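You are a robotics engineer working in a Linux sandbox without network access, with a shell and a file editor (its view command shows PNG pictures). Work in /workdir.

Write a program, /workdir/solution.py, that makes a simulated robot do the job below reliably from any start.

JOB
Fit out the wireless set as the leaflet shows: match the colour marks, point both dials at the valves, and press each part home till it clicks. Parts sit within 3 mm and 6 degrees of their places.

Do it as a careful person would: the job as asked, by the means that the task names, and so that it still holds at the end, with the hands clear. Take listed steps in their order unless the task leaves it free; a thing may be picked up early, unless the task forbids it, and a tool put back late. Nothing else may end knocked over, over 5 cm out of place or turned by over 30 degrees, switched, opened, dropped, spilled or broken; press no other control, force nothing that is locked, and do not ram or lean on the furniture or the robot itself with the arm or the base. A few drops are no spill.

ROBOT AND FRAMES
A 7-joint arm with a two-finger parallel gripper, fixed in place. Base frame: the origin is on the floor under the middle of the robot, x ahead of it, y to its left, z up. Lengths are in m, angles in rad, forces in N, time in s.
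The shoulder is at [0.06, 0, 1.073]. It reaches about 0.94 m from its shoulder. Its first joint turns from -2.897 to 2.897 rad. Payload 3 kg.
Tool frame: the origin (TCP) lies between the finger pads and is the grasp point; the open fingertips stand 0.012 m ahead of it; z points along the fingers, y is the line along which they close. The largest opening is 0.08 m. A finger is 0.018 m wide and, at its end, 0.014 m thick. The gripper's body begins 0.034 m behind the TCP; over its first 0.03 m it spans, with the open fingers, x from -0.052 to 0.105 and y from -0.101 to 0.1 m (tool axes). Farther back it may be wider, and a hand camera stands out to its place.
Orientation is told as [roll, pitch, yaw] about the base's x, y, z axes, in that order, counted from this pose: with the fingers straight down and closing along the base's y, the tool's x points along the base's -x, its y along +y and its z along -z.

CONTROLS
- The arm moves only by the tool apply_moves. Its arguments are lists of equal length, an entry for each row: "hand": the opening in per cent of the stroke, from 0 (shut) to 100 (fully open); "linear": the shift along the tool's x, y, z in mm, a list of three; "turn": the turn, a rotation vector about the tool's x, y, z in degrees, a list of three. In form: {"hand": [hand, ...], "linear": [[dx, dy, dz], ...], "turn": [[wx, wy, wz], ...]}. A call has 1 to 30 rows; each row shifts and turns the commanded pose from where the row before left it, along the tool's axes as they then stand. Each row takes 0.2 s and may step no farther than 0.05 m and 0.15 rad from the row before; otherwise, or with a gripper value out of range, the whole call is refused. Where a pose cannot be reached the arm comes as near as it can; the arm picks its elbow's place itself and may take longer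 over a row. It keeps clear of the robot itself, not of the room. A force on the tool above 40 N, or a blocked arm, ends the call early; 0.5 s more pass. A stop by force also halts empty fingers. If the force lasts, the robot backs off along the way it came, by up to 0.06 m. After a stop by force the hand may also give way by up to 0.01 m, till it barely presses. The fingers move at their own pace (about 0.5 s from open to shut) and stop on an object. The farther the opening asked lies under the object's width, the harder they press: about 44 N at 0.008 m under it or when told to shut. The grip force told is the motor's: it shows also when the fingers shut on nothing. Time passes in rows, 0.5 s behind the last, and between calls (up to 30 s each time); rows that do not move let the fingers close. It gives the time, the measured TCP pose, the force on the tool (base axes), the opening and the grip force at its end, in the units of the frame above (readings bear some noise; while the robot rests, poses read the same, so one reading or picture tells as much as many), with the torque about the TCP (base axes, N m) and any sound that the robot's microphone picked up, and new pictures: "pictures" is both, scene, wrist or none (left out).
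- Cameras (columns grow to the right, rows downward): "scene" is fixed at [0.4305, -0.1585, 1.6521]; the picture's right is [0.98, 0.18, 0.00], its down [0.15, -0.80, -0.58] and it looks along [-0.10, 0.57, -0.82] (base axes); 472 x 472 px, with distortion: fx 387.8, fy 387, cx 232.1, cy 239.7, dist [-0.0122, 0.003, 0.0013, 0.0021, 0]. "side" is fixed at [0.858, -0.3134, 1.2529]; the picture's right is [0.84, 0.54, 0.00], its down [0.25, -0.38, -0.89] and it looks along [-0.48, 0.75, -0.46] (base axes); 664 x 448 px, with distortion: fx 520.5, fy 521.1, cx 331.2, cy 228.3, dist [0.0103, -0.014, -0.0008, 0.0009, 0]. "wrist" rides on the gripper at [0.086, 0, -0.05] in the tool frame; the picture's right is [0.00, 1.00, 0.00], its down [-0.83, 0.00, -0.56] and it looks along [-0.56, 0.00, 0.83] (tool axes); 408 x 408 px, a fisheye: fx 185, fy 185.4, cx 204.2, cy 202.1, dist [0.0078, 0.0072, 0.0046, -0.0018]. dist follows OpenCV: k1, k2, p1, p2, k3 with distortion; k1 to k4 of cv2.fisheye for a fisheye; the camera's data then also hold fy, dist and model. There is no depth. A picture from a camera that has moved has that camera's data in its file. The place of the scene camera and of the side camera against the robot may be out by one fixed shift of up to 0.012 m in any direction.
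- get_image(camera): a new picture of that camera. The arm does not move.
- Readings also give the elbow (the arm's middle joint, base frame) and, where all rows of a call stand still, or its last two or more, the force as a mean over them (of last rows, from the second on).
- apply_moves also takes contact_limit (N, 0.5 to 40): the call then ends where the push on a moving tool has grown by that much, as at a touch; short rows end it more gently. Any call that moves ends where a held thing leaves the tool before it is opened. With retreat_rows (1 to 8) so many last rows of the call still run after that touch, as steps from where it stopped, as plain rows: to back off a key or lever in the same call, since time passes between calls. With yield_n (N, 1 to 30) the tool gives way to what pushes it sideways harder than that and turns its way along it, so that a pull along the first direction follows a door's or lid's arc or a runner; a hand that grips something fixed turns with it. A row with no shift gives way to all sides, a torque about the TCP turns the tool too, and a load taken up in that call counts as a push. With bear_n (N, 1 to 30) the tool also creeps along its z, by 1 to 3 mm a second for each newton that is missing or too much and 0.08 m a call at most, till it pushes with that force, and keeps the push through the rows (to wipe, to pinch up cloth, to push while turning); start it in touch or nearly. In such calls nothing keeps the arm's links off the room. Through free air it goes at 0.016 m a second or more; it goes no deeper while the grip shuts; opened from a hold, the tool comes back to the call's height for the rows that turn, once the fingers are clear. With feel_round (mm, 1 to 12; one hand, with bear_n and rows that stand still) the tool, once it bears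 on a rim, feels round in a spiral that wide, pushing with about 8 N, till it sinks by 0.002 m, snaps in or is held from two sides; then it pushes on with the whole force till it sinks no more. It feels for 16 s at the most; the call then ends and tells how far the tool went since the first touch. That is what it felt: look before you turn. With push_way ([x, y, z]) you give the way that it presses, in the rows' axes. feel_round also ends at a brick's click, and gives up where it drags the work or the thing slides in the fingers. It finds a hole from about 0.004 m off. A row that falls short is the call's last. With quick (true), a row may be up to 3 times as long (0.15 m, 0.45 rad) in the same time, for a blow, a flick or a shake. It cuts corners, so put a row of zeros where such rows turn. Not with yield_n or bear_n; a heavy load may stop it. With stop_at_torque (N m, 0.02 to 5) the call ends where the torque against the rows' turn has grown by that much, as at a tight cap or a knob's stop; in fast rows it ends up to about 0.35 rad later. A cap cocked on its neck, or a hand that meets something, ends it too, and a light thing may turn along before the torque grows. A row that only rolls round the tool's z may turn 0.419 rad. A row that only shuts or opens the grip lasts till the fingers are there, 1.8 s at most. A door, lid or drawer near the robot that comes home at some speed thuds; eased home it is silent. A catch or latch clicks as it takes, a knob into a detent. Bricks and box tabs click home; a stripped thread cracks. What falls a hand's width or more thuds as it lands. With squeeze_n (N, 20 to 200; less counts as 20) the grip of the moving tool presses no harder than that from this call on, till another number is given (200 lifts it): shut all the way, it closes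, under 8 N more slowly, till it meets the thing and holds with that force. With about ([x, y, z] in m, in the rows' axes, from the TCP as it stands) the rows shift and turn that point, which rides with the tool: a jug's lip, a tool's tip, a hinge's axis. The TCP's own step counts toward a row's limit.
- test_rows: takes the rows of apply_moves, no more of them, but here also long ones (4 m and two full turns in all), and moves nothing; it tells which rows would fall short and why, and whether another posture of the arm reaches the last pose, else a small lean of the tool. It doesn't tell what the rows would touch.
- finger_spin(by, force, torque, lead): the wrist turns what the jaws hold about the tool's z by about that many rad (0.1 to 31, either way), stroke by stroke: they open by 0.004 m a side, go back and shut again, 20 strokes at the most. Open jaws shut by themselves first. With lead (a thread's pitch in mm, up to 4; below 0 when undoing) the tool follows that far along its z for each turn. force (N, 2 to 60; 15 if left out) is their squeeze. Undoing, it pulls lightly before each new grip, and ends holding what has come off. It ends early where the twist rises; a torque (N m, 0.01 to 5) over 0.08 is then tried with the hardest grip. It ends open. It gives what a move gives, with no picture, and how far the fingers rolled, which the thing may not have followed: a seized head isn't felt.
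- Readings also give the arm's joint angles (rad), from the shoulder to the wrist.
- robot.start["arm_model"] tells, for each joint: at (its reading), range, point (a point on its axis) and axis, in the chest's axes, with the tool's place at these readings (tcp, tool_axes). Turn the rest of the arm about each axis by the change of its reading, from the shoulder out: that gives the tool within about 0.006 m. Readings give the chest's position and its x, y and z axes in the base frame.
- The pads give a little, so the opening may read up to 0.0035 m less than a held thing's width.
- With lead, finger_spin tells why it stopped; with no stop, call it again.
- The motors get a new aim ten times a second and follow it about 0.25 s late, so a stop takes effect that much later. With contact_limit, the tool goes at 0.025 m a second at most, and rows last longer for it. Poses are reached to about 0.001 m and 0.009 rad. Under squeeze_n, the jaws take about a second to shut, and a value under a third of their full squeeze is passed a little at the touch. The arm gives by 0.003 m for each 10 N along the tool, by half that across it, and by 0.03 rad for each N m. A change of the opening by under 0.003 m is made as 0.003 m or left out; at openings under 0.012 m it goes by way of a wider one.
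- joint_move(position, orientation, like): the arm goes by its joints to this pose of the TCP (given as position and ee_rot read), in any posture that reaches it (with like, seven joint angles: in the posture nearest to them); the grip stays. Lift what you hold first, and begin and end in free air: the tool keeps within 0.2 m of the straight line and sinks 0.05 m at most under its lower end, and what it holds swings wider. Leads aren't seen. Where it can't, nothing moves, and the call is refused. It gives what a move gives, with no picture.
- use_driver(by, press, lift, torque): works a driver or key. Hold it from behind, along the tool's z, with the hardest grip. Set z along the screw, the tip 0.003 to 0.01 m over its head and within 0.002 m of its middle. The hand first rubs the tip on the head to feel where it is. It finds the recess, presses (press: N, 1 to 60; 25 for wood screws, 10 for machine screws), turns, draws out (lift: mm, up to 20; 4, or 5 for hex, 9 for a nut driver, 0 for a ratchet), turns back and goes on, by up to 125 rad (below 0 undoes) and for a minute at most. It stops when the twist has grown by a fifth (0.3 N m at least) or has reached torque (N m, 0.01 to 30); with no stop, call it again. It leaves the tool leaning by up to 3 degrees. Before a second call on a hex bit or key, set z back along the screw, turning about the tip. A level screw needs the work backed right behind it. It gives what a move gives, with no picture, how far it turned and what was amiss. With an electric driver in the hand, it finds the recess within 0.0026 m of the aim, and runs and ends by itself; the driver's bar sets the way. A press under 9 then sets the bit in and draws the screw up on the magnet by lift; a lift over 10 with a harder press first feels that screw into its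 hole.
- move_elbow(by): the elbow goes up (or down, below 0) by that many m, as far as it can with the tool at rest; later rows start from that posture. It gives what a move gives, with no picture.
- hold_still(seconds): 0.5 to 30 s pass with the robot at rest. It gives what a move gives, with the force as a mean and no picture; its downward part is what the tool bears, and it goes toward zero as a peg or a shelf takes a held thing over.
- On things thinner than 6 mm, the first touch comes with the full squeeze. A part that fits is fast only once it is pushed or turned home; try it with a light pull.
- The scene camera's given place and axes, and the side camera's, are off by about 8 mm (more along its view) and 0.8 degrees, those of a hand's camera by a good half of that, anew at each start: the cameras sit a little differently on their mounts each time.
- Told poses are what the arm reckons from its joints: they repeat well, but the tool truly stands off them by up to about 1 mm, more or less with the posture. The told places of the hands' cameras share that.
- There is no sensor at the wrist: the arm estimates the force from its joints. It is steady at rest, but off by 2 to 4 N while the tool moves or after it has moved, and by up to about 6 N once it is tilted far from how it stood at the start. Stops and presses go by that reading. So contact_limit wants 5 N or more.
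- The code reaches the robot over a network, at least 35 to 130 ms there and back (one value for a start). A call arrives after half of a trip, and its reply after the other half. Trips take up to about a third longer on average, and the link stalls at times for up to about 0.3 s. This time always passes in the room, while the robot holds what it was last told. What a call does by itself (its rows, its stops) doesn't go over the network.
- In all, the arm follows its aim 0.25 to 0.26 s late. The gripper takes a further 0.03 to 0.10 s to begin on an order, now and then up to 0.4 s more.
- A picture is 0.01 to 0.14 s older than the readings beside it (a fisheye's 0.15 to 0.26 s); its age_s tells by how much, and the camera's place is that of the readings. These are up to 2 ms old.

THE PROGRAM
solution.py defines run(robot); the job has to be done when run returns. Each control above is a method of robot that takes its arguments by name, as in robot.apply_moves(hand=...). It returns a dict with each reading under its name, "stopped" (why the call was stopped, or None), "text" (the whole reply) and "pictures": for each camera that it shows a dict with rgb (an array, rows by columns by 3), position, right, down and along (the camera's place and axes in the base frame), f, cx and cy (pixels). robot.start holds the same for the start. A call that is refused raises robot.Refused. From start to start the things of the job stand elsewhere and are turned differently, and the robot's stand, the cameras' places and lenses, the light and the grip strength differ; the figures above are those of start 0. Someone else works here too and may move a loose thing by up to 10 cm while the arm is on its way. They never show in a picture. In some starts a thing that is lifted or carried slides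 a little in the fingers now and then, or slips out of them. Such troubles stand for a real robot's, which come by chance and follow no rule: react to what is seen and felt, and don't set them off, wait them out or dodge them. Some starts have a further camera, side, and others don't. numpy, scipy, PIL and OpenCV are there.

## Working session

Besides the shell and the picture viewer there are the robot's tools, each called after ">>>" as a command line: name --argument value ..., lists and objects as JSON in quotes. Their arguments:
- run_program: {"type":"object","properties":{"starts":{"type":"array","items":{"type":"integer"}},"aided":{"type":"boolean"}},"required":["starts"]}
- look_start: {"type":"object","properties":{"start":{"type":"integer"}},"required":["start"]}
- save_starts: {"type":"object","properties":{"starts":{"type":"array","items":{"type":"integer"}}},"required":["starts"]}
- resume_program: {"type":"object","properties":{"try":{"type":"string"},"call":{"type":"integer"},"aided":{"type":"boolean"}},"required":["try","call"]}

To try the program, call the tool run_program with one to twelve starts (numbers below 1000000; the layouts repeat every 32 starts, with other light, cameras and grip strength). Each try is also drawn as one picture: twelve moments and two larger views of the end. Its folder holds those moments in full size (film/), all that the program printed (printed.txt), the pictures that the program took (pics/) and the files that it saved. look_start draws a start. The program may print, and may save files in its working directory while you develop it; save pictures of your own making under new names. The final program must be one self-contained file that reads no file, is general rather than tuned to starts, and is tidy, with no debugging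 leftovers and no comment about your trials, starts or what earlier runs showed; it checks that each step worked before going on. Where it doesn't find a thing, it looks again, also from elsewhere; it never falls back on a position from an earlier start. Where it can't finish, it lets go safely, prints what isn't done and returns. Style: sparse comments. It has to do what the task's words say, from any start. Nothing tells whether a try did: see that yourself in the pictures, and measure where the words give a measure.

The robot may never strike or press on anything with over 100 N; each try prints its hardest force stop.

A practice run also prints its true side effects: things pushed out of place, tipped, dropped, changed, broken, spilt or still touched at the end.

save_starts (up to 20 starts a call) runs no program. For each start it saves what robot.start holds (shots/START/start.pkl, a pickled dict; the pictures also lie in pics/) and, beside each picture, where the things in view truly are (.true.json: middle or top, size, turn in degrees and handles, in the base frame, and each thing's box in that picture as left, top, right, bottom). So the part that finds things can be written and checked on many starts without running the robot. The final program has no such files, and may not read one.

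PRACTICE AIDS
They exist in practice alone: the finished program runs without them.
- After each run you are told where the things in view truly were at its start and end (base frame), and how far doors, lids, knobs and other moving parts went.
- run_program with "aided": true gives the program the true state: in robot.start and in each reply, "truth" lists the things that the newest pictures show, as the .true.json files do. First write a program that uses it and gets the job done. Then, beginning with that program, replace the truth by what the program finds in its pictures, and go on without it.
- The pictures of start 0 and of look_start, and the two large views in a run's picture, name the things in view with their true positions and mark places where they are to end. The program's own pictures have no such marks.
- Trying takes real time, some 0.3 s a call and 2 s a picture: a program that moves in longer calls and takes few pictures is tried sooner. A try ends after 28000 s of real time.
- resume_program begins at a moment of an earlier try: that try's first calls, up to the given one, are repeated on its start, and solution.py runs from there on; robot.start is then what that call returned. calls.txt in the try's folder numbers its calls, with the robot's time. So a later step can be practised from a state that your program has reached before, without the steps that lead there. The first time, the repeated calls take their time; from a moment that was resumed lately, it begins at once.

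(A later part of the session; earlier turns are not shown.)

```bash
cd /workdir; cat src/d_view.py
```

```text
# ---------------------------------------------------------------- pictures

class View:
    """A picture with its camera; mount is the correction to the camera's told place."""

    def __init__(self, picture, mount=None, tool=None, opening=0.08):
        self.data, self.rgb = picture, picture["rgb"]
        u, _, v = np.linalg.svd(np.array([picture[k] for k in ("right", "down", "along")]).T)
        self.told = Pose(picture["position"], u @ v)
        self.mount = Pose() if mount is None else mount
        self.tool, self.hand = tool, finger_shape(opening, palm_shape())
        self.opening = opening #dev
        self.fisheye = picture["model"] == "fisheye"
        self.focal = np.array([picture["f"], picture["fy"]])
        self.middle = np.array([picture["cx"], picture["cy"]])
        self.image = self.rgb.astype(np.float32) / 150

    @property
    def pose(self):
        return self.told @ self.mount

    def bend(self, theta):
        k, square = self.data["dist"], theta * theta
        return 1 + square * (k[0] + square * (k[1] + square * (k[2] + square * k[3])))

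    def project(self, points):
        pose = self.pose
        local = (points - pose.p) @ pose.R
        flat, z = local[..., :2], local[..., 2:]
        if self.fisheye:
            radius = np.hypot(flat[..., :1], flat[..., 1:]) + 1e-12
            theta = np.minimum(np.arctan2(radius, z), 1.5)
            return flat * (theta * self.bend(theta) / radius) * self.focal + self.middle
        flat = flat / np.maximum(z, 1e-3)
        square = np.minimum((flat * flat).sum(-1, keepdims=True), 2)
        k = self.data["dist"]
        return flat * (1 + square * (k[0] + square * k[1])) * self.focal + self.middle

    def pixels(self, points):
        """Rows and columns of the pixels that show the points."""
        u, v = np.moveaxis((self.project(points) + 0.5).astype(int), -1, 0)
        return np.clip(v, 0, self.rgb.shape[0] - 1), np.clip(u, 0, self.rgb.shape[1] - 1)

    def rays(self, pixels):
        flat = (pixels - self.middle) / self.focal
        radius = theta = np.linalg.norm(flat, axis=-1, keepdims=True) + 1e-12
        if not self.fisheye:
            return unit(np.concatenate([flat, np.ones_like(radius)], -1)) @ self.pose.R.T
        for _ in range(5):
            theta = radius / self.bend(np.minimum(theta, 1.5))
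        return np.concatenate([flat / radius * np.sin(theta), np.cos(theta)], -1) @ self.pose.R.T

    def sees(self, points):
        pixels, size = self.project(points), np.array(self.rgb.shape[1::-1])
        inside = ((pixels > 3) & (pixels < size - 4)).all(1)
        if self.fisheye:
            inside &= np.linalg.norm(pixels - self.middle, axis=1) < size[0] / 2 - 2
        return inside & ~self.hidden(points, self.hand, self.tool) if self.tool else inside

    def hidden(self, points, shape, pose, slack=0.8 * MM):
        eye = pose.inv()(self.pose.p)
        sight = pose.inv()(points) - eye
        return shape.cast(eye, unit(sight))[0] < np.linalg.norm(sight, axis=1) - slack


def sample(image, pixels):
    """Bilinear look-up at an array of pixels with two leading axes."""
    return cv2.remap(image, pixels.astype(np.float32), None, cv2.INTER_LINEAR,
                     borderMode=cv2.BORDER_REPLICATE)


class Edges:
    """The visible edges of a shape in one view, matched to the picture along their normals."""

    def __init__(self, view, shape, pose, others=()):
        edges = shape.edges(pose.inv()(view.pose.p), 0.9 / view.focal[0])
        world = pose(edges[0])
        good = view.sees(world)
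        for other, at in others:
            good &= ~view.hidden(world, other, at, 2 * MM)
        self.view = view
        self.points, self.tangents, self.across, sides = (a[good] for a in edges)
        self.distinct = sides[:, 0] != sides[:, 1]
        self.outward = self.across * np.diff((sides < 0) * 1.0)
        self.change = np.diff(TINT[np.maximum(sides, 0)], axis=1)[:, 0]
        self.plain = np.linalg.norm(self.change, axis=1) < 0.45

    def match(self, pose, reach, lenient=False):
        """Finds the nearest fitting edge within reach pixels; sets found and weight.

        With lenient, the colours on both sides of an edge may be any."""
        view, world = self.view, pose(self.points)
        at = view.project(world)
        along = unit(view.project(world + self.tangents @ pose.R.T * 1e-4) - at)
        normal = along[:, ::-1] * [1, -1]
        sideways = view.project(world + self.across @ pose.R.T * 1e-4) - at
        self.normal = normal = normal * np.sign((normal * sideways).sum(1, keepdims=True))
        self.found, self.weight = at, np.zeros(len(at))
        if not len(at):
            return
        offsets = np.arange(-reach - 1, reach + 1.01, 0.25)
        line = at[:, None] + offsets[None, :, None] * normal[:, None]
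        profile = sum(sample(view.image, line + s * along[:, None]) for s in (-0.7, 0, 0.7)) / 3
        slope = np.sqrt(profile + 0.03) * 1.5 if lenient else profile
        slope = (slope[:, 6:] - slope[:, :-6]) / 1.5
        strength = np.where(self.plain[:, None] | lenient, np.linalg.norm(slope, axis=2),
                            np.einsum("nkc,nc->nk", slope, unit(self.change)))
        offsets = offsets[4:-4]
        before, peak, after = strength[:, :-2], strength[:, 1:-1], strength[:, 2:]
        merit = np.where((peak >= before) & (peak > after), np.maximum(peak, 0), 0)
        best = (np.sqrt(merit) * np.exp(-0.5 * (offsets / (0.8 * reach)) ** 2)).argmax(1)
        rows = np.arange(len(at))
        before, peak, after, merit = (a[rows, best] for a in (before, peak, after, merit))
        fine = 0.125 * (after - before) / np.maximum(2 * peak - before - after, 1e-6)
        self.found = at + normal * (offsets[best] + np.clip(fine, -0.125, 0.125))[:, None]
        self.weight = np.clip((merit - 0.03) / 0.15, 0, 1) * np.where(self.plain, 0.3, 1)

    def errors(self, pose):
        """Pixel errors, world points and the errors' gradients by those points."""
        world = pose(self.points)
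        moved = self.view.project(world + np.vstack([np.zeros(3), np.eye(3)])[:, None] * 1e-5)
        offsets = ((moved - self.found) * self.normal).sum(2)
        return offsets[0], world, (offsets[1:] - offsets[0]).T / 1e-5


def stiffness(shift, turn, axes=np.eye(3)):
    """Weights of a pose prior, from its spreads in mm and degrees along the given axes."""
    weights = np.zeros((6, 6))
    weights[:3, :3] = axes @ np.diag(1 / (np.ones(3) * shift * MM) ** 2) @ axes.T
    weights[3:, 3:] = axes @ np.diag(1 / (np.ones(3) * turn * DEG) ** 2) @ axes.T
    return weights


FLAT = stiffness((30, 30, 0.05), (0.02, 0.02, 30))
UPRIGHT = stiffness(30, (0.02, 0.02, 30))
LOOSE = stiffness(30, 3)


def refine(shape, pose, views, prior, reaches=(4, 3, 2, 1.5), others=(), pivot=(0, 0, 0),
           with_mount=False, lenient=False):
    """Fits the pose to the edges in the views; returns it with the share of edges that agree.

    With with_mount, the views' common mount is fitted too."""
    anchor, mount, share = pose, views[0].mount, 0.0
    size = 12 if with_mount else 6
    weights = np.zeros((12, 12))
    weights[:6, :6], weights[6:, 6:] = prior, stiffness((5, 5, 12), 0.6)
    for reach in reaches:
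        rows, errors, trust, clear = [], [], [], []
        for view in views:
            edges = Edges(view, shape, pose, others)
            edges.match(pose, reach, lenient)
            error, world, slope = edges.errors(pose)
            eye = view.pose
            rows.append(np.c_[slope, np.cross(world - pose(pivot), slope),
                              -slope @ eye.R, -np.cross(world - eye.p, slope) @ eye.R])
            errors.append(error), trust.append(edges.weight), clear.append(edges.distinct)
        rows = np.vstack(rows)[:, :size]
        errors, trust, clear = (np.concatenate(a) for a in (errors, trust, clear))
        if clear.sum() < 8:
            return pose, 0.0
        off = np.r_[pose(pivot) - anchor(pivot), rotvec(pose.R @ anchor.R.T),
                    mount.p, rotvec(mount.R)][:size]
        step, hold = np.zeros(size), weights[:size, :size]
        for _ in range(6):
            w = trust / (1 + ((errors + rows @ step) / (0.3 * reach)) ** 2)
            step = -np.linalg.solve(rows.T @ (rows * w[:, None]) + hold,
                                    rows.T @ (w * errors) + hold @ off)
        pose = pose.turned(rot(step[3:6]), pose(pivot)).shifted(step[:3])
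        if with_mount:
            better = mount @ Pose(step[6:9], rot(step[9:]))
            mount.p, mount.R = better.p, better.R
        share = np.mean(((np.abs(errors + rows @ step) < 0.8 + 0.4 * lenient) & (trust > 0.1))[clear])
    return pose, share


def plan_view(view, xs, ys, z):
    """The picture laid onto a level plane, with the mask of what it shows."""
    points = np.stack(np.broadcast_arrays(xs[None, :], ys[:, None], z), -1)
    seen = view.sees(points.reshape(-1, 3)).reshape(points.shape[:2])
    return sample(view.image, view.project(points)) * seen[..., None], seen


def find_set(view, table, near=None):
    """The set's pose by its pattern of colour marks, with the strength of the match."""
    cell, centre, span = 4 * MM, (0.2, 0.0), 1.1
    if near is not None:
        cell, centre, span = 2 * MM, near.p[:2], 0.26
    xs, ys = (np.arange(c - span, c + span, cell) for c in centre)
    plan = plan_view(view, xs, ys, table + DECK * MM)[0].astype(np.float32)
    ticks = np.arange(-round(0.2 / cell), round(0.2 / cell) + 1) * cell
    grid = np.stack(np.broadcast_arrays(ticks[None, :], ticks[:, None], -2.0), -1)
    material = SET.cast(2 * EZ, unit(grid.reshape(-1, 3)))[1].reshape(grid.shape[:2])
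    pattern = TINT[np.maximum(material, 0)].astype(np.float32)

    def contrast(image):
        image = np.dstack([image.mean(2), 2 * (image[..., 0] - image[..., 1]),
                           2 * (image[..., 1] - image[..., 2])])
        return cv2.GaussianBlur(image, (0, 0), 1) - cv2.GaussianBlur(image, (0, 0), 0.02 / cell)

    plan, pattern, best = contrast(plan), contrast(pattern), (-1.0, None)
    pattern *= ndimage.binary_dilation(material >= 0, iterations=2)[..., None]
    facing = 0 if near is None else rotvec(near.R)[2] / DEG
    for turn in np.arange(0, 360, 4.0) if near is None else facing + np.arange(-5, 5.1, 1):
        spin = cv2.getRotationMatrix2D((len(ticks) // 2,) * 2, -turn, 1)
        match = cv2.matchTemplate(plan, cv2.warpAffine(pattern, spin, pattern.shape[:2]),
                                  cv2.TM_CCORR)
        energy = cv2.boxFilter((plan * plan).sum(2), -1, (int(0.28 / cell),) * 2, normalize=False)
        half = len(ticks) // 2
        match /= np.sqrt((energy[half:-half, half:-half] + 20) * (pattern * pattern).sum())
        row, column = np.unravel_index(match.argmax(), match.shape)
        if match[row, column] > best[0]:
            where = (xs[column + half], ys[row + half], table)
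            best = match[row, column], Pose(where, rot(EZ * turn * DEG))
    return best[1], best[0]


def calibrate(views, near):
    """Fits the camera's mount and the set's pose to views from several sides."""
    found = []
    for view in views:
        pose, _ = find_set(view, near.p[2], near)
        pose, share = refine(SET, pose, [view], LOOSE, (9, 6, 4, 3, 2))
        if share > 0.5:
            found.append((view, view.pose.inv() @ pose))
    if len(found) < 3:
        return None
    corners = np.array([[x, y, DECK] for x in (-150, 150) for y in (-100, 100)]) * MM

    def unpack(x):
        return Pose(x[:3], rot(x[3:6])), near.turned(rot(EZ * x[9])).shifted(x[6:9])

    def errors(x):
        mount, pose = unpack(x)
        gaps = [(view.told @ mount @ seen)(corners) - pose(corners) for view, seen in found]
        return np.r_[np.ravel(gaps), 0.1 * x[:3]] / MM

    mount, pose = unpack(least_squares(errors, np.zeros(10), loss="soft_l1").x)
    views[0].mount.p, views[0].mount.R = mount.p, mount.R
    pose, share = refine(SET, pose, views, stiffness(30, (0.05, 0.05, 30)), (4, 3, 2, 1.5, 1.5),
                         with_mount=True)
    return pose if share > 0.5 else None
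```

```bash
cd /workdir; cat src/e_find.py
```

```text
# ---------------------------------------------------------------- reading the table

def blur(image, sigma):
    return cv2.GaussianBlur(image.astype(np.float32), (0, 0), sigma)


def disc(radius):
    return cv2.getStructuringElement(cv2.MORPH_ELLIPSE, (2 * radius + 1,) * 2)


def read_colours(view, frame, usual=None):
    """Sets view.bare, the plain table, and view.evidence: for each material a map from -1 to 1.

    Returns the table's colour; usual is that colour from an earlier picture."""
    height, width = view.rgb.shape[:2]
    log = np.log(blur(view.rgb, 0.5) + 12)
    colour = np.dstack([log.mean(2), log[..., 0] - log[..., 1], log[..., 2] - log[..., 1]])
    soft = blur(colour, 0.8)
    contrast = np.sqrt(np.maximum(blur(soft ** 2, 1.5) - blur(soft, 1.5) ** 2, 0).sum(2))
    pixels = np.dstack(np.meshgrid(np.arange(0, width, 2), np.arange(0, height, 2))) + 0.5
    rays = view.rays(pixels.reshape(-1, 2))
    depth = (frame.p[2] - view.pose.p[2]) / np.minimum(rays[:, 2], -0.02)
    ground = view.pose.p + rays * depth[:, None]
    x, y, _ = frame.inv()(ground).T
    nearby = (np.abs(x) < 0.42) & (y < 0.11) & (y > -0.43) & ((np.abs(x) > 0.23) | (y < -0.14))
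    maps = np.c_[view.sees(ground), nearby * (depth / view.focal[0]) ** 2]
    seen, area = cv2.split(cv2.resize(maps.reshape(*pixels.shape), (width, height)))
    view.seen = ndimage.binary_erosion(seen > 0.5, iterations=2)

    base, leeway = (np.array([4.8, 0, 0]), [1, 0.25, 0.25]) if usual is None else (usual, [0.8, 0.14, 0.14])
    grey = view.seen & (np.abs(soft - base) < leeway).all(2)
    grain = np.percentile(contrast[grey], 20) if grey.any() else 0.01
    smooth = ndimage.binary_opening(grey & (contrast < 0.018 + 1.3 * grain), iterations=2)
    labels, _ = ndimage.label(smooth)
    bare = (np.bincount(labels.ravel(), (area * smooth).ravel()) > 0.0015)[labels] & smooth
    base = np.median(soft[bare], axis=0) if bare.any() else base
    coarse = cv2.resize(np.dstack([soft, np.ones_like(contrast)]) * bare[..., None], None,
                        fx=0.25, fy=0.25, interpolation=cv2.INTER_AREA)
    local = blur(coarse, 4) + 0.1 * blur(coarse, 12) + 1e-3 * np.r_[base, 1]
    colour -= cv2.resize(local[..., :3] / local[..., 3:], (width, height))

    likely = np.array([(1 + (((colour - mean) / spread) ** 2).sum(2) / 6) ** -4.5 / spread.prod()
                       for mean, spread in zip(np.float32(MEAN), np.float32(SPREAD))])
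    busy = np.clip((contrast - grain) / 0.06, 0.02, 1)
    likely[[MATERIAL[name] for name in ("silver", "glass", "brass")]] *= busy
    likely[MATERIAL["silver"]] += 0.3 * busy * likely[MATERIAL["white"]]
    likely[MATERIAL["table"]] *= 1.3 - busy
    otherwise = 0.05 * likely.sum(0) + 0.25 * likely[:3].sum(0) + 0.3
    view.evidence = np.clip(np.log(likely / otherwise) / 2, -1, 1) * view.seen
    view.colour = colour * np.float32([1, 2, 2])
    plain = view.evidence[:2].max(0) > 0
    view.bare = ndimage.binary_dilation(bare, iterations=12, mask=plain | bare)
    return base


def paint(view, shape, pose):
    """The pixels that a shape covers, with its depth and material there."""
    size = np.array(view.rgb.shape[1::-1])
    points = pose(shape.skin(12)[0])
    pixels = view.project(points[(points - view.pose.p) @ view.pose.R[:, 2] > 0])
    low = np.clip(pixels.min(0, initial=1e3) - 8, 0, size).astype(int)
    high = np.clip(pixels.max(0, initial=-1e3) + 8, low, size).astype(int)
    u, v = (a.ravel() for a in np.mgrid[low[0]:high[0], low[1]:high[1]])
    depth, material = shape.cast(pose.inv()(view.pose.p), view.rays(np.c_[u, v] + 0.0) @ pose.R)
    hit = material >= 0
    return (v[hit], u[hit]), depth[hit], material[hit]


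class Terrain:
    """Heights of whatever stands on the table, carved out by the pictures."""

    CELL, CORNER, SIZE = 4 * MM, np.array([-0.8, -0.56]), (400, 230)
    LEVELS = np.array([2, 10, 21, 30, 42, 56, 72, 90, 110, 135, 160, 190]) * MM
    TALL, BOARD, DEPTH = 0.32, 0.02, 0.435

    def __init__(self, frame):
        self.frame = frame
        self.places = self.CORNER + np.dstack(np.indices(self.SIZE)) * self.CELL
        x, y = np.moveaxis(self.places, 2, 0)
        leaflet = np.minimum(3 * (y - 0.102), self.TALL)  # it leans back, away from the set
        self.height = np.where((np.abs(x) < 0.3) & (y > 0.105), leaflet, self.TALL)
        self.wood = np.zeros(self.SIZE)
        self.table = self.boards = np.zeros(self.SIZE, bool)

    def cells(self, points):
        index = np.rint((self.frame.inv()(points)[..., :2] - self.CORNER) / self.CELL)
        return tuple(np.moveaxis(np.clip(index, 0, np.array(self.SIZE) - 1).astype(int), -1, 0))

    def points(self, where, z):
        return self.frame(np.c_[self.places[where], np.full(where.sum(), z)])

    def carve(self, view, chassis):
        wood = ndimage.binary_opening(view.evidence[MATERIAL["wood"]] > 0, iterations=2)
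        floor = np.select([view.bare, wood], [0, self.BOARD], 1)
        (v, u), depth, _ = paint(view, PLINTH, chassis)
        hit = view.pose.p[2] + depth * view.rays(np.c_[u, v] + 0.0)[:, 2] - self.frame.p[2]
        floor[v, u] = np.where(view.seen[v, u], hit + MM, 1)
        for z in self.LEVELS:
            where = self.height > z
            self.height[where] = np.where(floor[view.pixels(self.points(where, z))] < z, z,
                                          self.height[where])
        where = self.height > self.BOARD
        points = self.points(where, self.BOARD)
        at = view.pixels(points)
        self.wood[where] += (wood[at] - 0.5) * view.seen[at] / ((points - view.pose.p) ** 2).sum(1)

    def outline(self):
        """Finds the table's extent and the wooden boards on it."""
        def filled(mask):
            hull = cv2.convexHull(np.argwhere(mask)[:, ::-1].astype(np.int32))
            box = np.int32(cv2.boxPoints(cv2.minAreaRect(hull)).round())
            corners = box if cv2.contourArea(hull) > 0.8 * cv2.contourArea(box) else hull
            return cv2.fillConvexPoly(np.zeros(self.SIZE, np.uint8), corners, 1) > 0

        x, y = np.moveaxis(self.places, 2, 0)
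        bare = ndimage.binary_opening(self.height < 5 * MM, iterations=4)
        front = max(np.median(np.where(bare, y, 0).min(1)[np.abs(x[:, 0]) < 0.45]), -self.DEPTH)
        self.table = (y > front) & (y < 0.2) & (np.abs(x) < 0.65)
        wood = (self.wood > 5) & (self.height > self.BOARD) & (y > front + 0.02) & (y < 0.2)
        labels, count = ndimage.label(ndimage.binary_opening(wood, iterations=2))
        for mask in (labels == label for label in range(1, count + 1)):
            if mask.sum() * self.CELL ** 2 > 0.004:
                self.boards = self.boards | filled(mask)
        self.height[y < front + 0.02] = self.LEVELS[0]

    def clear(self, shape, pose, margin):
        """Forgets a thing that is known by its model."""
        mask = np.zeros(self.SIZE, np.uint8)
        mask[self.cells(pose(shape.skin(3)[0]))] = 1
        distance = cv2.distanceTransform(1 - mask, cv2.DIST_L2, 5) * self.CELL
        shade = (distance < 2.5 * margin) & (self.height < 0.025)
        self.height[(distance <= margin) | shade] = self.LEVELS[0]

    def floor(self):
        return np.maximum(np.where(self.height > 5 * MM, self.height, 0), self.boards * self.BOARD)

    def exposed(self):
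        """Where a loose part may lie: on the table, with open ground around it."""
        low = blur((self.floor() < 0.05) & self.table, 0.03 / self.CELL) > 0.45
        return low & ndimage.binary_erosion(self.table, iterations=4)


# ---------------------------------------------------------------- finding the parts

class Search:
    """Looks for parts in what the things that are known leave unexplained."""

    LEVELS = np.array([10, 25, 45, 65]) * MM

    def __init__(self, views, terrain, known):
        self.views, self.terrain, self.known = views, terrain, []
        self.table, boards = terrain.frame.p[2], terrain.boards * terrain.BOARD
        self.solid, self.ground = cv2.erode(boards, disc(3)), cv2.dilate(boards, disc(4))
        self.depth = [np.where(view.seen, np.inf, 0) for view in views]
        self.claimed = [np.zeros(view.seen.shape, np.float32) for view in views]
        for shape, pose in known:
            self.explain(shape, pose)

    def explain(self, shape, pose):
        self.known.append((shape, pose))
        if shape is SET:
            cells = self.terrain.cells(pose(SET.skin(3)[0]))
            self.solid[cells], self.ground[cells] = DECK * MM, BLOCK_TOP * MM
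        for view, depth, claimed in zip(self.views, self.depth, self.claimed):
            at, distance, material = paint(view, shape, pose)
            fits = np.zeros_like(claimed)
            fits[at] = np.maximum(view.evidence[(material, *at)], 0.3)
            depth[at] = np.minimum(depth[at], distance)
            np.maximum(claimed, cv2.dilate(fits, disc(1)), out=claimed)

    def read(self, index, points, materials):
        """Evidence for these materials at these points, and how clearly they are seen."""
        view = self.views[index]
        v, u = view.pixels(points)
        square = ((points - view.pose.p) ** 2).sum(-1)
        free = square < self.depth[index][v, u] ** 2
        evidence = view.evidence[materials, v, u] - self.claimed[index][v, u]
        return np.maximum(evidence, -1) * free, free / square

    def blobs(self, kind, where, count):
        """The likeliest places of a kind among the marked cells of the terrain."""
        terrain = self.terrain
        near = cv2.dilate(np.uint8(where), disc(8)) > 0
        points = terrain.points(near, 0)[:, None] + self.LEVELS[:, None] * EZ
        materials = np.array([MATERIAL[name] for name in KINDS[kind].looks])[:, None, None]
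        total, weight = 0.0, 2.0
        for index in range(len(self.views)):
            evidence, clear = self.read(index, points, materials)
            total, weight = total + (evidence.max(0) + 0.5) * clear, weight + clear
        plan = np.zeros((*terrain.SIZE, len(self.LEVELS)))
        plan[near] = np.maximum(total / weight, 0)
        sigma = KINDS[kind].blob * MM / terrain.CELL
        strength = (blur(plan, sigma) - blur(plan, 2.5 * sigma)) * where[..., None]
        peaks = np.argwhere((strength == ndimage.maximum_filter(strength, 7)) & (strength > 0.04))
        peaks = peaks[np.argsort(-strength[tuple(peaks.T)])[:count]]
        return [terrain.frame([*terrain.places[i, j], self.LEVELS[k]]) for i, j, k in peaks]

    def nearest(self, place, count):
        around = place + np.vstack([np.eye(3), -np.eye(3)]) * 0.01
        clear = [self.read(index, around, 0)[1].mean() for index in range(len(self.views))]
        return [index for index in np.argsort(clear)[::-1][:count] if clear[index] > 0]

    def agreement(self, shape, p, R, chosen):
        """How much of the shape's surface has its colour in the views, for an array of poses."""
        (points, normals, materials, _), exposure = shape.skin(7), shape.exposure(7)
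        world = points @ R.transpose(0, 2, 1) + p[:, None]
        pale = np.isin(materials, [MATERIAL["white"], MATERIAL["silver"]])
        doubt = pale & (R[:, 2] @ normals.T < 0.5)
        total, whole = 0.0, 1e-9
        for index in chosen:
            eye = np.einsum("nji,nj->ni", R, self.views[index].pose.p - p)
            facing = exposure[(eye @ SIGHTS.T).argmax(1)]
            evidence, clear = self.read(index, world, materials)
            evidence = np.where(doubt, 0.4 * evidence + 0.2, evidence)
            total += (facing * evidence * clear).sum(1)
            whole += exposure.sum(1).mean() * np.mean(clear)
        return total / whole

    def sharpness(self, rim, p, R, chosen):
        """How plainly the views show an outline, for an array of poses."""
        points, across = (a @ R.transpose(0, 2, 1) for a in rim)
        total, whole = 0.0, 1e-9
        for view in (self.views[index] for index in chosen):
            distance = np.linalg.norm(view.pose.p - p[0])
            a, b = (sample(view.colour, view.project(points + p[:, None] + side * across))
                    for side in np.array([-1.3, 1.3]) * distance / view.focal[0])
            total += np.tanh(np.linalg.norm(a - b, axis=2) / 0.5).mean(1) / distance ** 2
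            whole += distance ** -2
        return total / whole

    def settle(self, kind, place, rest, chosen):
        """The best pose near a place that rests in the given way (None: in any way)."""
        shape, middle = SHAPES[kind], KINDS[kind].middle
        random, spread = np.random.default_rng(0), np.ones(6)
        if rest:
            R = sweep = rot(np.linspace(0, np.pi, 20)[:, None] * EZ) @ rest.R
            points, _, across, sides = shape.edges(rest.R[2] + middle, 0.5 * MM)
            rim = [a[sides[:, 0] != sides[:, 1]][::2] for a in (points, across)]
            spread[2:5] = rest.height is None, 0, 0
            place = np.r_[place[:2], self.table + rest.height] if rest.height else place
        else:
            R = Rotation.random(600, random_state=0).as_matrix()
        centres = np.tile(place, (len(R), 1))
        for scale in (1, 1, 0.7, 0.5, 0.3, 0.15, 0):
            p = centres - R @ middle
            if not rest:
                points = shape.skin(7)[0] @ R.transpose(0, 2, 1) + p[:, None]
                p[:, 2] += (self.solid[self.terrain.cells(points)] + self.table - points[..., 2]).max(1)
            score = self.agreement(shape, p, R, chosen)
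            order = np.argsort(-score - (1.5 * self.sharpness(rim, p, R, chosen) if rest else 0))
            best = score[order[0]], Pose(p[order[0]], R[order[0]])
            count = 50 if rest else 150
            parents = order[(np.linspace(0, 1, count) ** 2 * count / 5 * scale).astype(int)]
            noise = random.normal(size=(count, 6)) * spread * scale
            noise[0] = 0
            centres = centres[parents] + noise[:, :3] * 5 * MM
            R = rot(noise[:, 3:] * 0.3) @ R[parents]
            if rest and scale > 0.4:
                centres[-len(sweep):], R[-len(sweep):] = centres[0], sweep
        return best

    def pointer(self, pose, chosen):
        """The dial's pose turned to where its white line lies."""
        turns = rot(np.arange(0, 360, 3)[:, None] * DEG * EZ)
        line = np.c_[np.zeros(8), np.linspace(5, 13, 8), np.full(8, 24.5)] * MM
        points, bright = pose(line @ turns.transpose(0, 2, 1)), 0.0
        for index in chosen:
            view = self.views[index]
            grey = sample(view.image, view.project(points)).mean(2)
            bright += (grey * self.read(index, points, 0)[1]).mean(1)
        bright = ndimage.gaussian_filter1d(bright, 1, mode="wrap") \
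            - ndimage.gaussian_filter1d(bright, 8, mode="wrap")
        return pose @ Pose(R=turns[bright.argmax()])

    def apart(self, shape, pose, chosen):
        """The share of the part's outline that has plain ground or a known thing beside it."""
        votes = [0.0]
        for index in chosen:
            view = self.views[index]
            edges = Edges(view, shape, pose)
            beside = pose(edges.points + 5 * MM * edges.outward)[edges.outward.any(1)]
            v, u = view.pixels(beside)
            ground = (view.evidence[:3, v, u].max(0) > -0.3) | view.bare[v, u]
            votes += list((ground | (self.claimed[index][v, u] > 0))[view.seen[v, u]])
        return np.mean(votes)

    def support(self, shape, pose):
        """How far the part would float above the highest ground under it."""
        points = pose(shape.skin(7)[0])
        cells = self.terrain.cells(points)
        if self.terrain.table[cells].mean() < 0.7 or points[:, 2].min() < self.table - 5 * MM:
            return np.inf
        return (points[:, 2] - self.table - self.ground[cells]).min()

    def neighbours(self, pose):
        return [(other, at) for other, at in self.known
                if other in SHAPES.values() and np.linalg.norm(at.p - pose.p) < 0.1]

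    def rate(self, kind, pose, prior, chosen):
        """Fits a part's edges from a pose; returns a merit, about 1 for a good match, and the fit."""
        shape, views = SHAPES[kind], [self.views[index] for index in chosen]
        others = self.neighbours(pose)
        for reaches in (4, 3, 2), (2, 1.5):
            pose = self.pointer(pose, chosen) if kind == "dial" else pose
            pose, share = refine(shape, pose, views, prior, reaches, others, KINDS[kind].middle)
        score = self.agreement(shape, pose.p[None], pose.R[None], chosen)[0]
        merit = (np.clip(score + 0.2, 0, 1) * share * self.apart(shape, pose, chosen)) ** 0.5
        in_sight = sum(self.read(index, pose(shape.skin(7)[0]), 0)[1].mean() for index in chosen)
        floating = np.interp(self.support(shape, pose), (5 * MM, 15 * MM), (0, 1))
        return merit * min(in_sight / 6, 1) * (1 - floating), pose

    def confirm(self, kind, pose, prior):
        """Fits a part to close views; returns the share of its edges that agree, and the fit.

        A link is also tried end for end, and a coil turned about its ring."""
        middle, fits = KINDS[kind].middle, []
        for turn in (0, 180) if kind == "link" else (0, -10, 10, -22, 22) if kind in COILS else (0,):
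            start = pose.turned(rot(pose.R[:, 0] * turn * DEG), pose(middle))
            fit, share = refine(SHAPES[kind], start, self.views, prior, (5, 3, 2, 2),
                                self.neighbours(pose), middle, lenient=True)
            fits.append((share - 0.05 * bool(turn), fit))
        return max(fits, key=lambda fit: fit[0])

    def examine(self, kind, place, rests=None):
        """The merit and pose of the part that best explains what is seen at a place."""
        chosen, best = self.nearest(place, 4), (0.0, None)
        tries = [(*self.settle(kind, place, rest, chosen), rest)
                 for rest in rests or KINDS[kind].rests + [None] if chosen]
        for score, pose, rest in tries:
            if score > max(0.03, 0.6 * max(t[0] for t in tries)):
                prior = stiffness(10, 15) if not rest else FLAT if rest.height else UPRIGHT
                merit, pose = self.rate(kind, pose, prior, chosen)
                best = max(best, (merit * (1 if rest else 0.92), pose), key=lambda t: t[0])
        return best

    def find(self, kind, count, where, doubted=()):
        """Up to count poses of a kind among the marked cells, the best first."""
        tries, middle = [], KINDS[kind].middle
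        for place in self.blobs(kind, where, count + 7):
            if sum(merit > 0.7 for merit, _ in tries) < count:
                merit, pose = self.examine(kind, place)
                merit -= 0.25 * any(np.linalg.norm((place - other)[:2]) < 0.025 for other in doubted)
                same = [t for t in tries if pose and np.linalg.norm(pose(middle) - t[1](middle)) < 0.02]
                if merit > max([0.35] + [t[0] for t in same]):
                    tries = [t for t in tries if t not in same] + [(merit, pose)]
        found = sorted(tries, key=lambda t: -t[0])[:count]
        for _, pose in found:
            self.explain(SHAPES[kind], pose)
        return found
```

```bash
cd /workdir; cat src/f_arm.py src/h_bench.py
```

```text
# ---------------------------------------------------------------- the arm

class Kinematics:
    def __init__(self, start):
        model = start["arm_model"]
        chest = Pose(start["chest position"], np.array(start["chest axes"]).T)
        self.zero = np.array(model["at"])
        self.low, self.high = np.array(model["range"]).T
        self.points, self.axes = chest(model["point"]), unit(model["axis"] @ chest.R.T)
        self.tool = chest @ Pose(model["tcp"], np.array(model["tool_axes"]).T)
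        self.shoulder = self.points[1]

    def forward(self, q):
        """Tool places and axes, joint places and axes, for an array of postures."""
        R, t = np.broadcast_to(np.eye(3), (len(q), 3, 3)), np.zeros((len(q), 3))
        points, axes = [], []
        for point, axis, turn in zip(self.points, self.axes, (q - self.zero).T[..., None, None]):
            points.append(R @ point + t), axes.append(R @ axis)
            cross = np.cross(np.eye(3), axis)
            R = R @ (np.eye(3) + np.sin(turn) * cross + (1 - np.cos(turn)) * (cross @ cross))
            t = points[-1] - R @ point
        return R @ self.tool.p + t, R @ self.tool.R, np.stack(points, 1), np.stack(axes, 1)

    def solve(self, poses, seeds=None):
        """Elbow-up postures for the poses and their room to the nearest limit (< 0: no way)."""
        p, R = poses.p, poses.R
        if seeds is None:
            q = np.tile([0, 0.4, 0, 1.9, 0, 1.1, 0.0], (len(p), 1))
            wrist = p - 0.2 * R[:, :, 2] - self.shoulder
            q[:, 0] = np.arctan2(wrist[:, 1], wrist[:, 0])
            _, now, _, axes = self.forward(q)
            change = R @ now.transpose(0, 2, 1)
            twist = Rotation.from_matrix(change).as_quat()
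            q[:, 6] = 2 * np.arctan2((twist[:, :3] * axes[:, 6]).sum(1), twist[:, 3])
        else:
            q = np.array(seeds, float)
        for step in range(24):
            at, now, points, axes = self.forward(q)
            error = np.c_[p - at, 0.3 * rotvec(R @ now.transpose(0, 2, 1))]
            J = np.concatenate([np.cross(axes, at[:, None] - points), 0.3 * axes], 2)
            back = J @ np.linalg.inv(J.transpose(0, 2, 1) @ J + 1e-4 * np.eye(6))
            wish = -0.5 * q * (np.arange(7) == 2) * (step < 18)
            error -= np.einsum("nj,nji->ni", wish, J)
            move = wish + np.einsum("nji,ni->nj", back, error)
            q += move / np.maximum(1, np.abs(move).max(1, keepdims=True) / 0.4)
            q[:, 3] = np.maximum(q[:, 3], 0.55)
        if seeds is None:
            middle = (self.low[6] + self.high[6]) / 2
            q[:, 6] = (q[:, 6] - middle + np.pi) % (2 * np.pi) + middle - np.pi
        room = np.minimum(np.minimum(q - self.low, self.high - q).min(1), q[:, 3] - 0.55)
        return q, np.where(np.linalg.norm(error, axis=1) < MM, room, -1.0)


class Trouble(Exception):
    """Things are not as they were taken to be."""


class Arm:
    CAMERA, SIGHT = np.array([0.086, 0, -0.05]), np.array([-0.56, 0, 0.83])

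    def __init__(self, robot):
        self.robot, self.reading = robot, robot.start
        self.kinematics = Kinematics(robot.start)
        self.aim, self.opening = self.pose, 0.08
        self.mount, self.clicked = Pose(), False

    @property
    def pose(self):
        turn = Rotation.from_euler("xyz", self.reading["ee_rot"]).as_matrix()
        return Pose(self.reading["position"], turn @ DOWN)

    @property
    def joints(self):
        return np.array(self.reading["joint angles"])

    @property
    def width(self):
        return self.reading["width"]

    @property
    def force(self):
        return np.array(self.reading["ft_force"])

    def take(self, reading, aim):
        self.reading = reading
        self.aim = self.pose if reading["stopped"] else aim
        self.clicked |= bool(re.search(r"heard:.*(snap|click)", reading["text"]))
        dev_reading(self) #dev
        return reading["stopped"]

    def follow(self, *poses, step=0.04, rest=0, **options):
        """Goes through the poses in straight lines; returns why it stopped, if it did."""
        path = [self.aim]
        for goal in poses:
            last = path[-1]
            count = int(np.ceil(max(np.linalg.norm(goal.p - last.p) / step, 1e-3,
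                                    np.linalg.norm(rotvec(goal.R @ last.R.T)) / 0.14)))
            path += [last.towards(goal, (i + 1) / count) for i in range(count)]
        path += [path[-1]] * rest
        rows = [a.inv() @ b for a, b in zip(path, path[1:])]
        for first in range(0, len(rows), 30):
            batch = rows[first:first + 30]
            reading = self.robot.apply_moves(
                hand=[float(self.opening / 0.08 * 100)] * len(batch),
                linear=[(row.p / MM).tolist() for row in batch],
                turn=[(rotvec(row.R) / DEG).tolist() for row in batch], **options)
            if self.take(reading, path[first + len(batch)]):
                return reading["stopped"]
        return None

    def swing(self, goal, q):
        """Goes by the joints to a pose, in pieces that stray little from straight lines."""
        way = np.linspace(self.joints, q, 21)
        p, R, _, _ = self.kinematics.forward(way)
        if (np.linalg.norm(p - np.linspace(p[0], p[-1], 21), axis=1).max() > 0.13
                or p[:, 2].min() < min(p[0, 2], p[-1, 2]) - 0.03):
            self.swing(Pose(p[10], R[10]), way[10])
            way, p, R = way[10:], p[10:], R[10:]
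        angles = Rotation.from_matrix(goal.R @ DOWN).as_euler("xyz")
        try:
            stopped = self.take(self.robot.joint_move(
                position=goal.p.tolist(), orientation=angles.tolist(), like=q.tolist()), goal)
        except self.robot.Refused:
            note("refused", self.joints, q) #dev
            stopped = self.follow(*Pose(p, R)[2:-1:2], goal, step=0.03)
            if np.linalg.norm(self.pose.p - goal.p) > 0.01 or not alike(self.pose, goal, 5):
                stopped = stopped or "the arm fell short"
        if stopped:
            raise Trouble(stopped)

    def settle(self, goal, tolerance=0.45 * MM, **options):
        """Goes to a pose and takes out what error is left."""
        stopped = self.follow(goal, rest=1, **options)
        for _ in range(2):
            error = goal.p - self.pose.p
            if not stopped and tolerance < np.linalg.norm(error) < 4 * MM:
                stopped = self.follow(self.aim.shifted(error))
        return stopped

    def press(self, limit, lowest):
        """Pushes straight down, giving way to the sides, till it clicks."""
        while not self.clicked and self.force[2] < limit - 1.5 and self.pose.p[2] > lowest:
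            aside = self.force * [1, 1, 0]
            aside *= 0.25 * (np.linalg.norm(aside) > 1.5)
            down = np.clip((limit - self.force[2]) / 2.2, 1.5, 5)
            stopped = self.follow(self.aim.shifted((aside - down * EZ) * MM), step=0.003)
            note("press", (self.pose.p[2] - lowest) / MM, self.force, (self.pose.p - self.aim.p) / MM) #dev
            if stopped or self.pose.p[2] - self.aim.p[2] > 0.035:
                break
        self.follow(Pose(self.pose.p, self.aim.R))

    def grip(self, opening):
        if abs(opening - self.opening) > 0.5 * MM:
            self.opening = float(np.clip(opening, 0, 0.08))
            self.follow(rest=1)

    def look(self):
        picture = self.robot.get_image(camera="wrist")["pictures"]["wrist"]
        return View(picture, self.mount, self.pose, self.width)


class Part:
    def __init__(self, kind, pose, merit=1.0):
        self.kind, self.pose, self.shape = kind, levelled(kind, pose), SHAPES[kind]
        self.merit, self.moves, self.inspected = merit, 0, False

    @property
    def middle(self):
        return self.pose(KINDS[self.kind].middle)


class Bench:
    """What is known of the table, and which move comes next."""

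    def __init__(self, kinematics, chassis):
        self.kinematics, self.chassis = kinematics, chassis
        self.terrain, self.stale = Terrain(chassis), False
        self.loose, self.fitted, self.failures = [], [], []

    def missing(self):
        return [place for step in STEPS for place in step if place not in self.fitted]

    def fixed(self, more=()):
        return [(SET, self.chassis), (PLINTH, self.chassis)] + [
            (SHAPES[kind], self.chassis @ seat) for kind, seat in [*self.fitted, *more]]

    def things(self, *without):
        return self.fixed() + [(part.shape, part.pose) for part in self.loose if part not in without]

    def room(self, *without):
        return Room(self.terrain, self.things(*without), self.kinematics, self.failures)

    def order(self, step):
        """The seats of a step from the end that leaves the hand the most room."""
        def cost(places):
            total = 0.0
            for i, (kind, seat) in enumerate(places):
                room = Room(self.terrain, self.fixed(places[:i]), self.kinematics)
                placings = room.placings(kind, self.chassis @ seat)
                total += min(usable(kind, placings, rest, 1).cost.min(initial=50) for rest in table_rests(kind))
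            return total

        return min((step, step[::-1]), key=cost)

    def plan(self, kind, seat):
        """The next move towards filling a seat, and the part that it moves."""
        parts, seat = [part for part in self.loose if part.kind == kind], self.chassis @ seat
        placings = self.room(*parts).placings(kind, seat)
        if not parts or not len(placings.cost):
            return NO_MOVE, None
        least, options = placings.cost.min() + (kind in PLUGS), []

        def offer(part, move, extra):
            options.append((move._replace(cost=move.cost + extra), part))

        def best():
            return min(options, key=lambda option: option[0].cost)

        rooms = {part: self.room(part) for part in parts}
        for part, room in rooms.items():
            offer(part, plan_fitting(room, kind, part.pose, seat, placings), -least)
        for part, room in rooms.items():
            if best()[0].cost < 5:
                break
            grasps = pinches(kind, part.pose)
            lifts = varied(room, grasps, part.pose, 12)
            offer(part, plan_staging(room, kind, part.pose, lifts, placings), 2 + 2 * part.moves - least)
            now = lifts.cost.min(initial=np.inf)
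            if now > 4:
                rest = min(options[-1][0].cost - now, 8) if now < np.inf else 4
                offer(part, plan_drag(room, kind, part.pose, grasps), rest + 1.5)
            if now > 6 and best()[0].cost > 10:
                for other, move in self.clearings(part, grasps):
                    offer(other, move, rest + 2 + 3 * other.moves)
        return best()

    def clearings(self, part, grasps):
        """Moves that take a neighbour out of the way of lifting a part."""
        def lifting(*without):
            return varied(self.room(part, *without), grasps, part.pose, 1).cost.min(initial=40)

        near = [other for other in self.loose
                if other is not part and np.linalg.norm(other.middle - part.middle) < 0.17]
        if not near or lifting(*near) > lifting() - 2:
            return
        for other in near:
            rest = [third for third in near if third is not other]
            left = min(lifting(other), lifting(*near) + 4 if lifting(*rest) > lifting(*near) + 2 else 30)
            room = self.room(other)
            lifts = varied(room, pinches(other.kind, other.pose), other.pose, 8)
            move = plan_staging(room, other.kind, other.pose, lifts)
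            yield other, move._replace(cost=move.cost + left)
```

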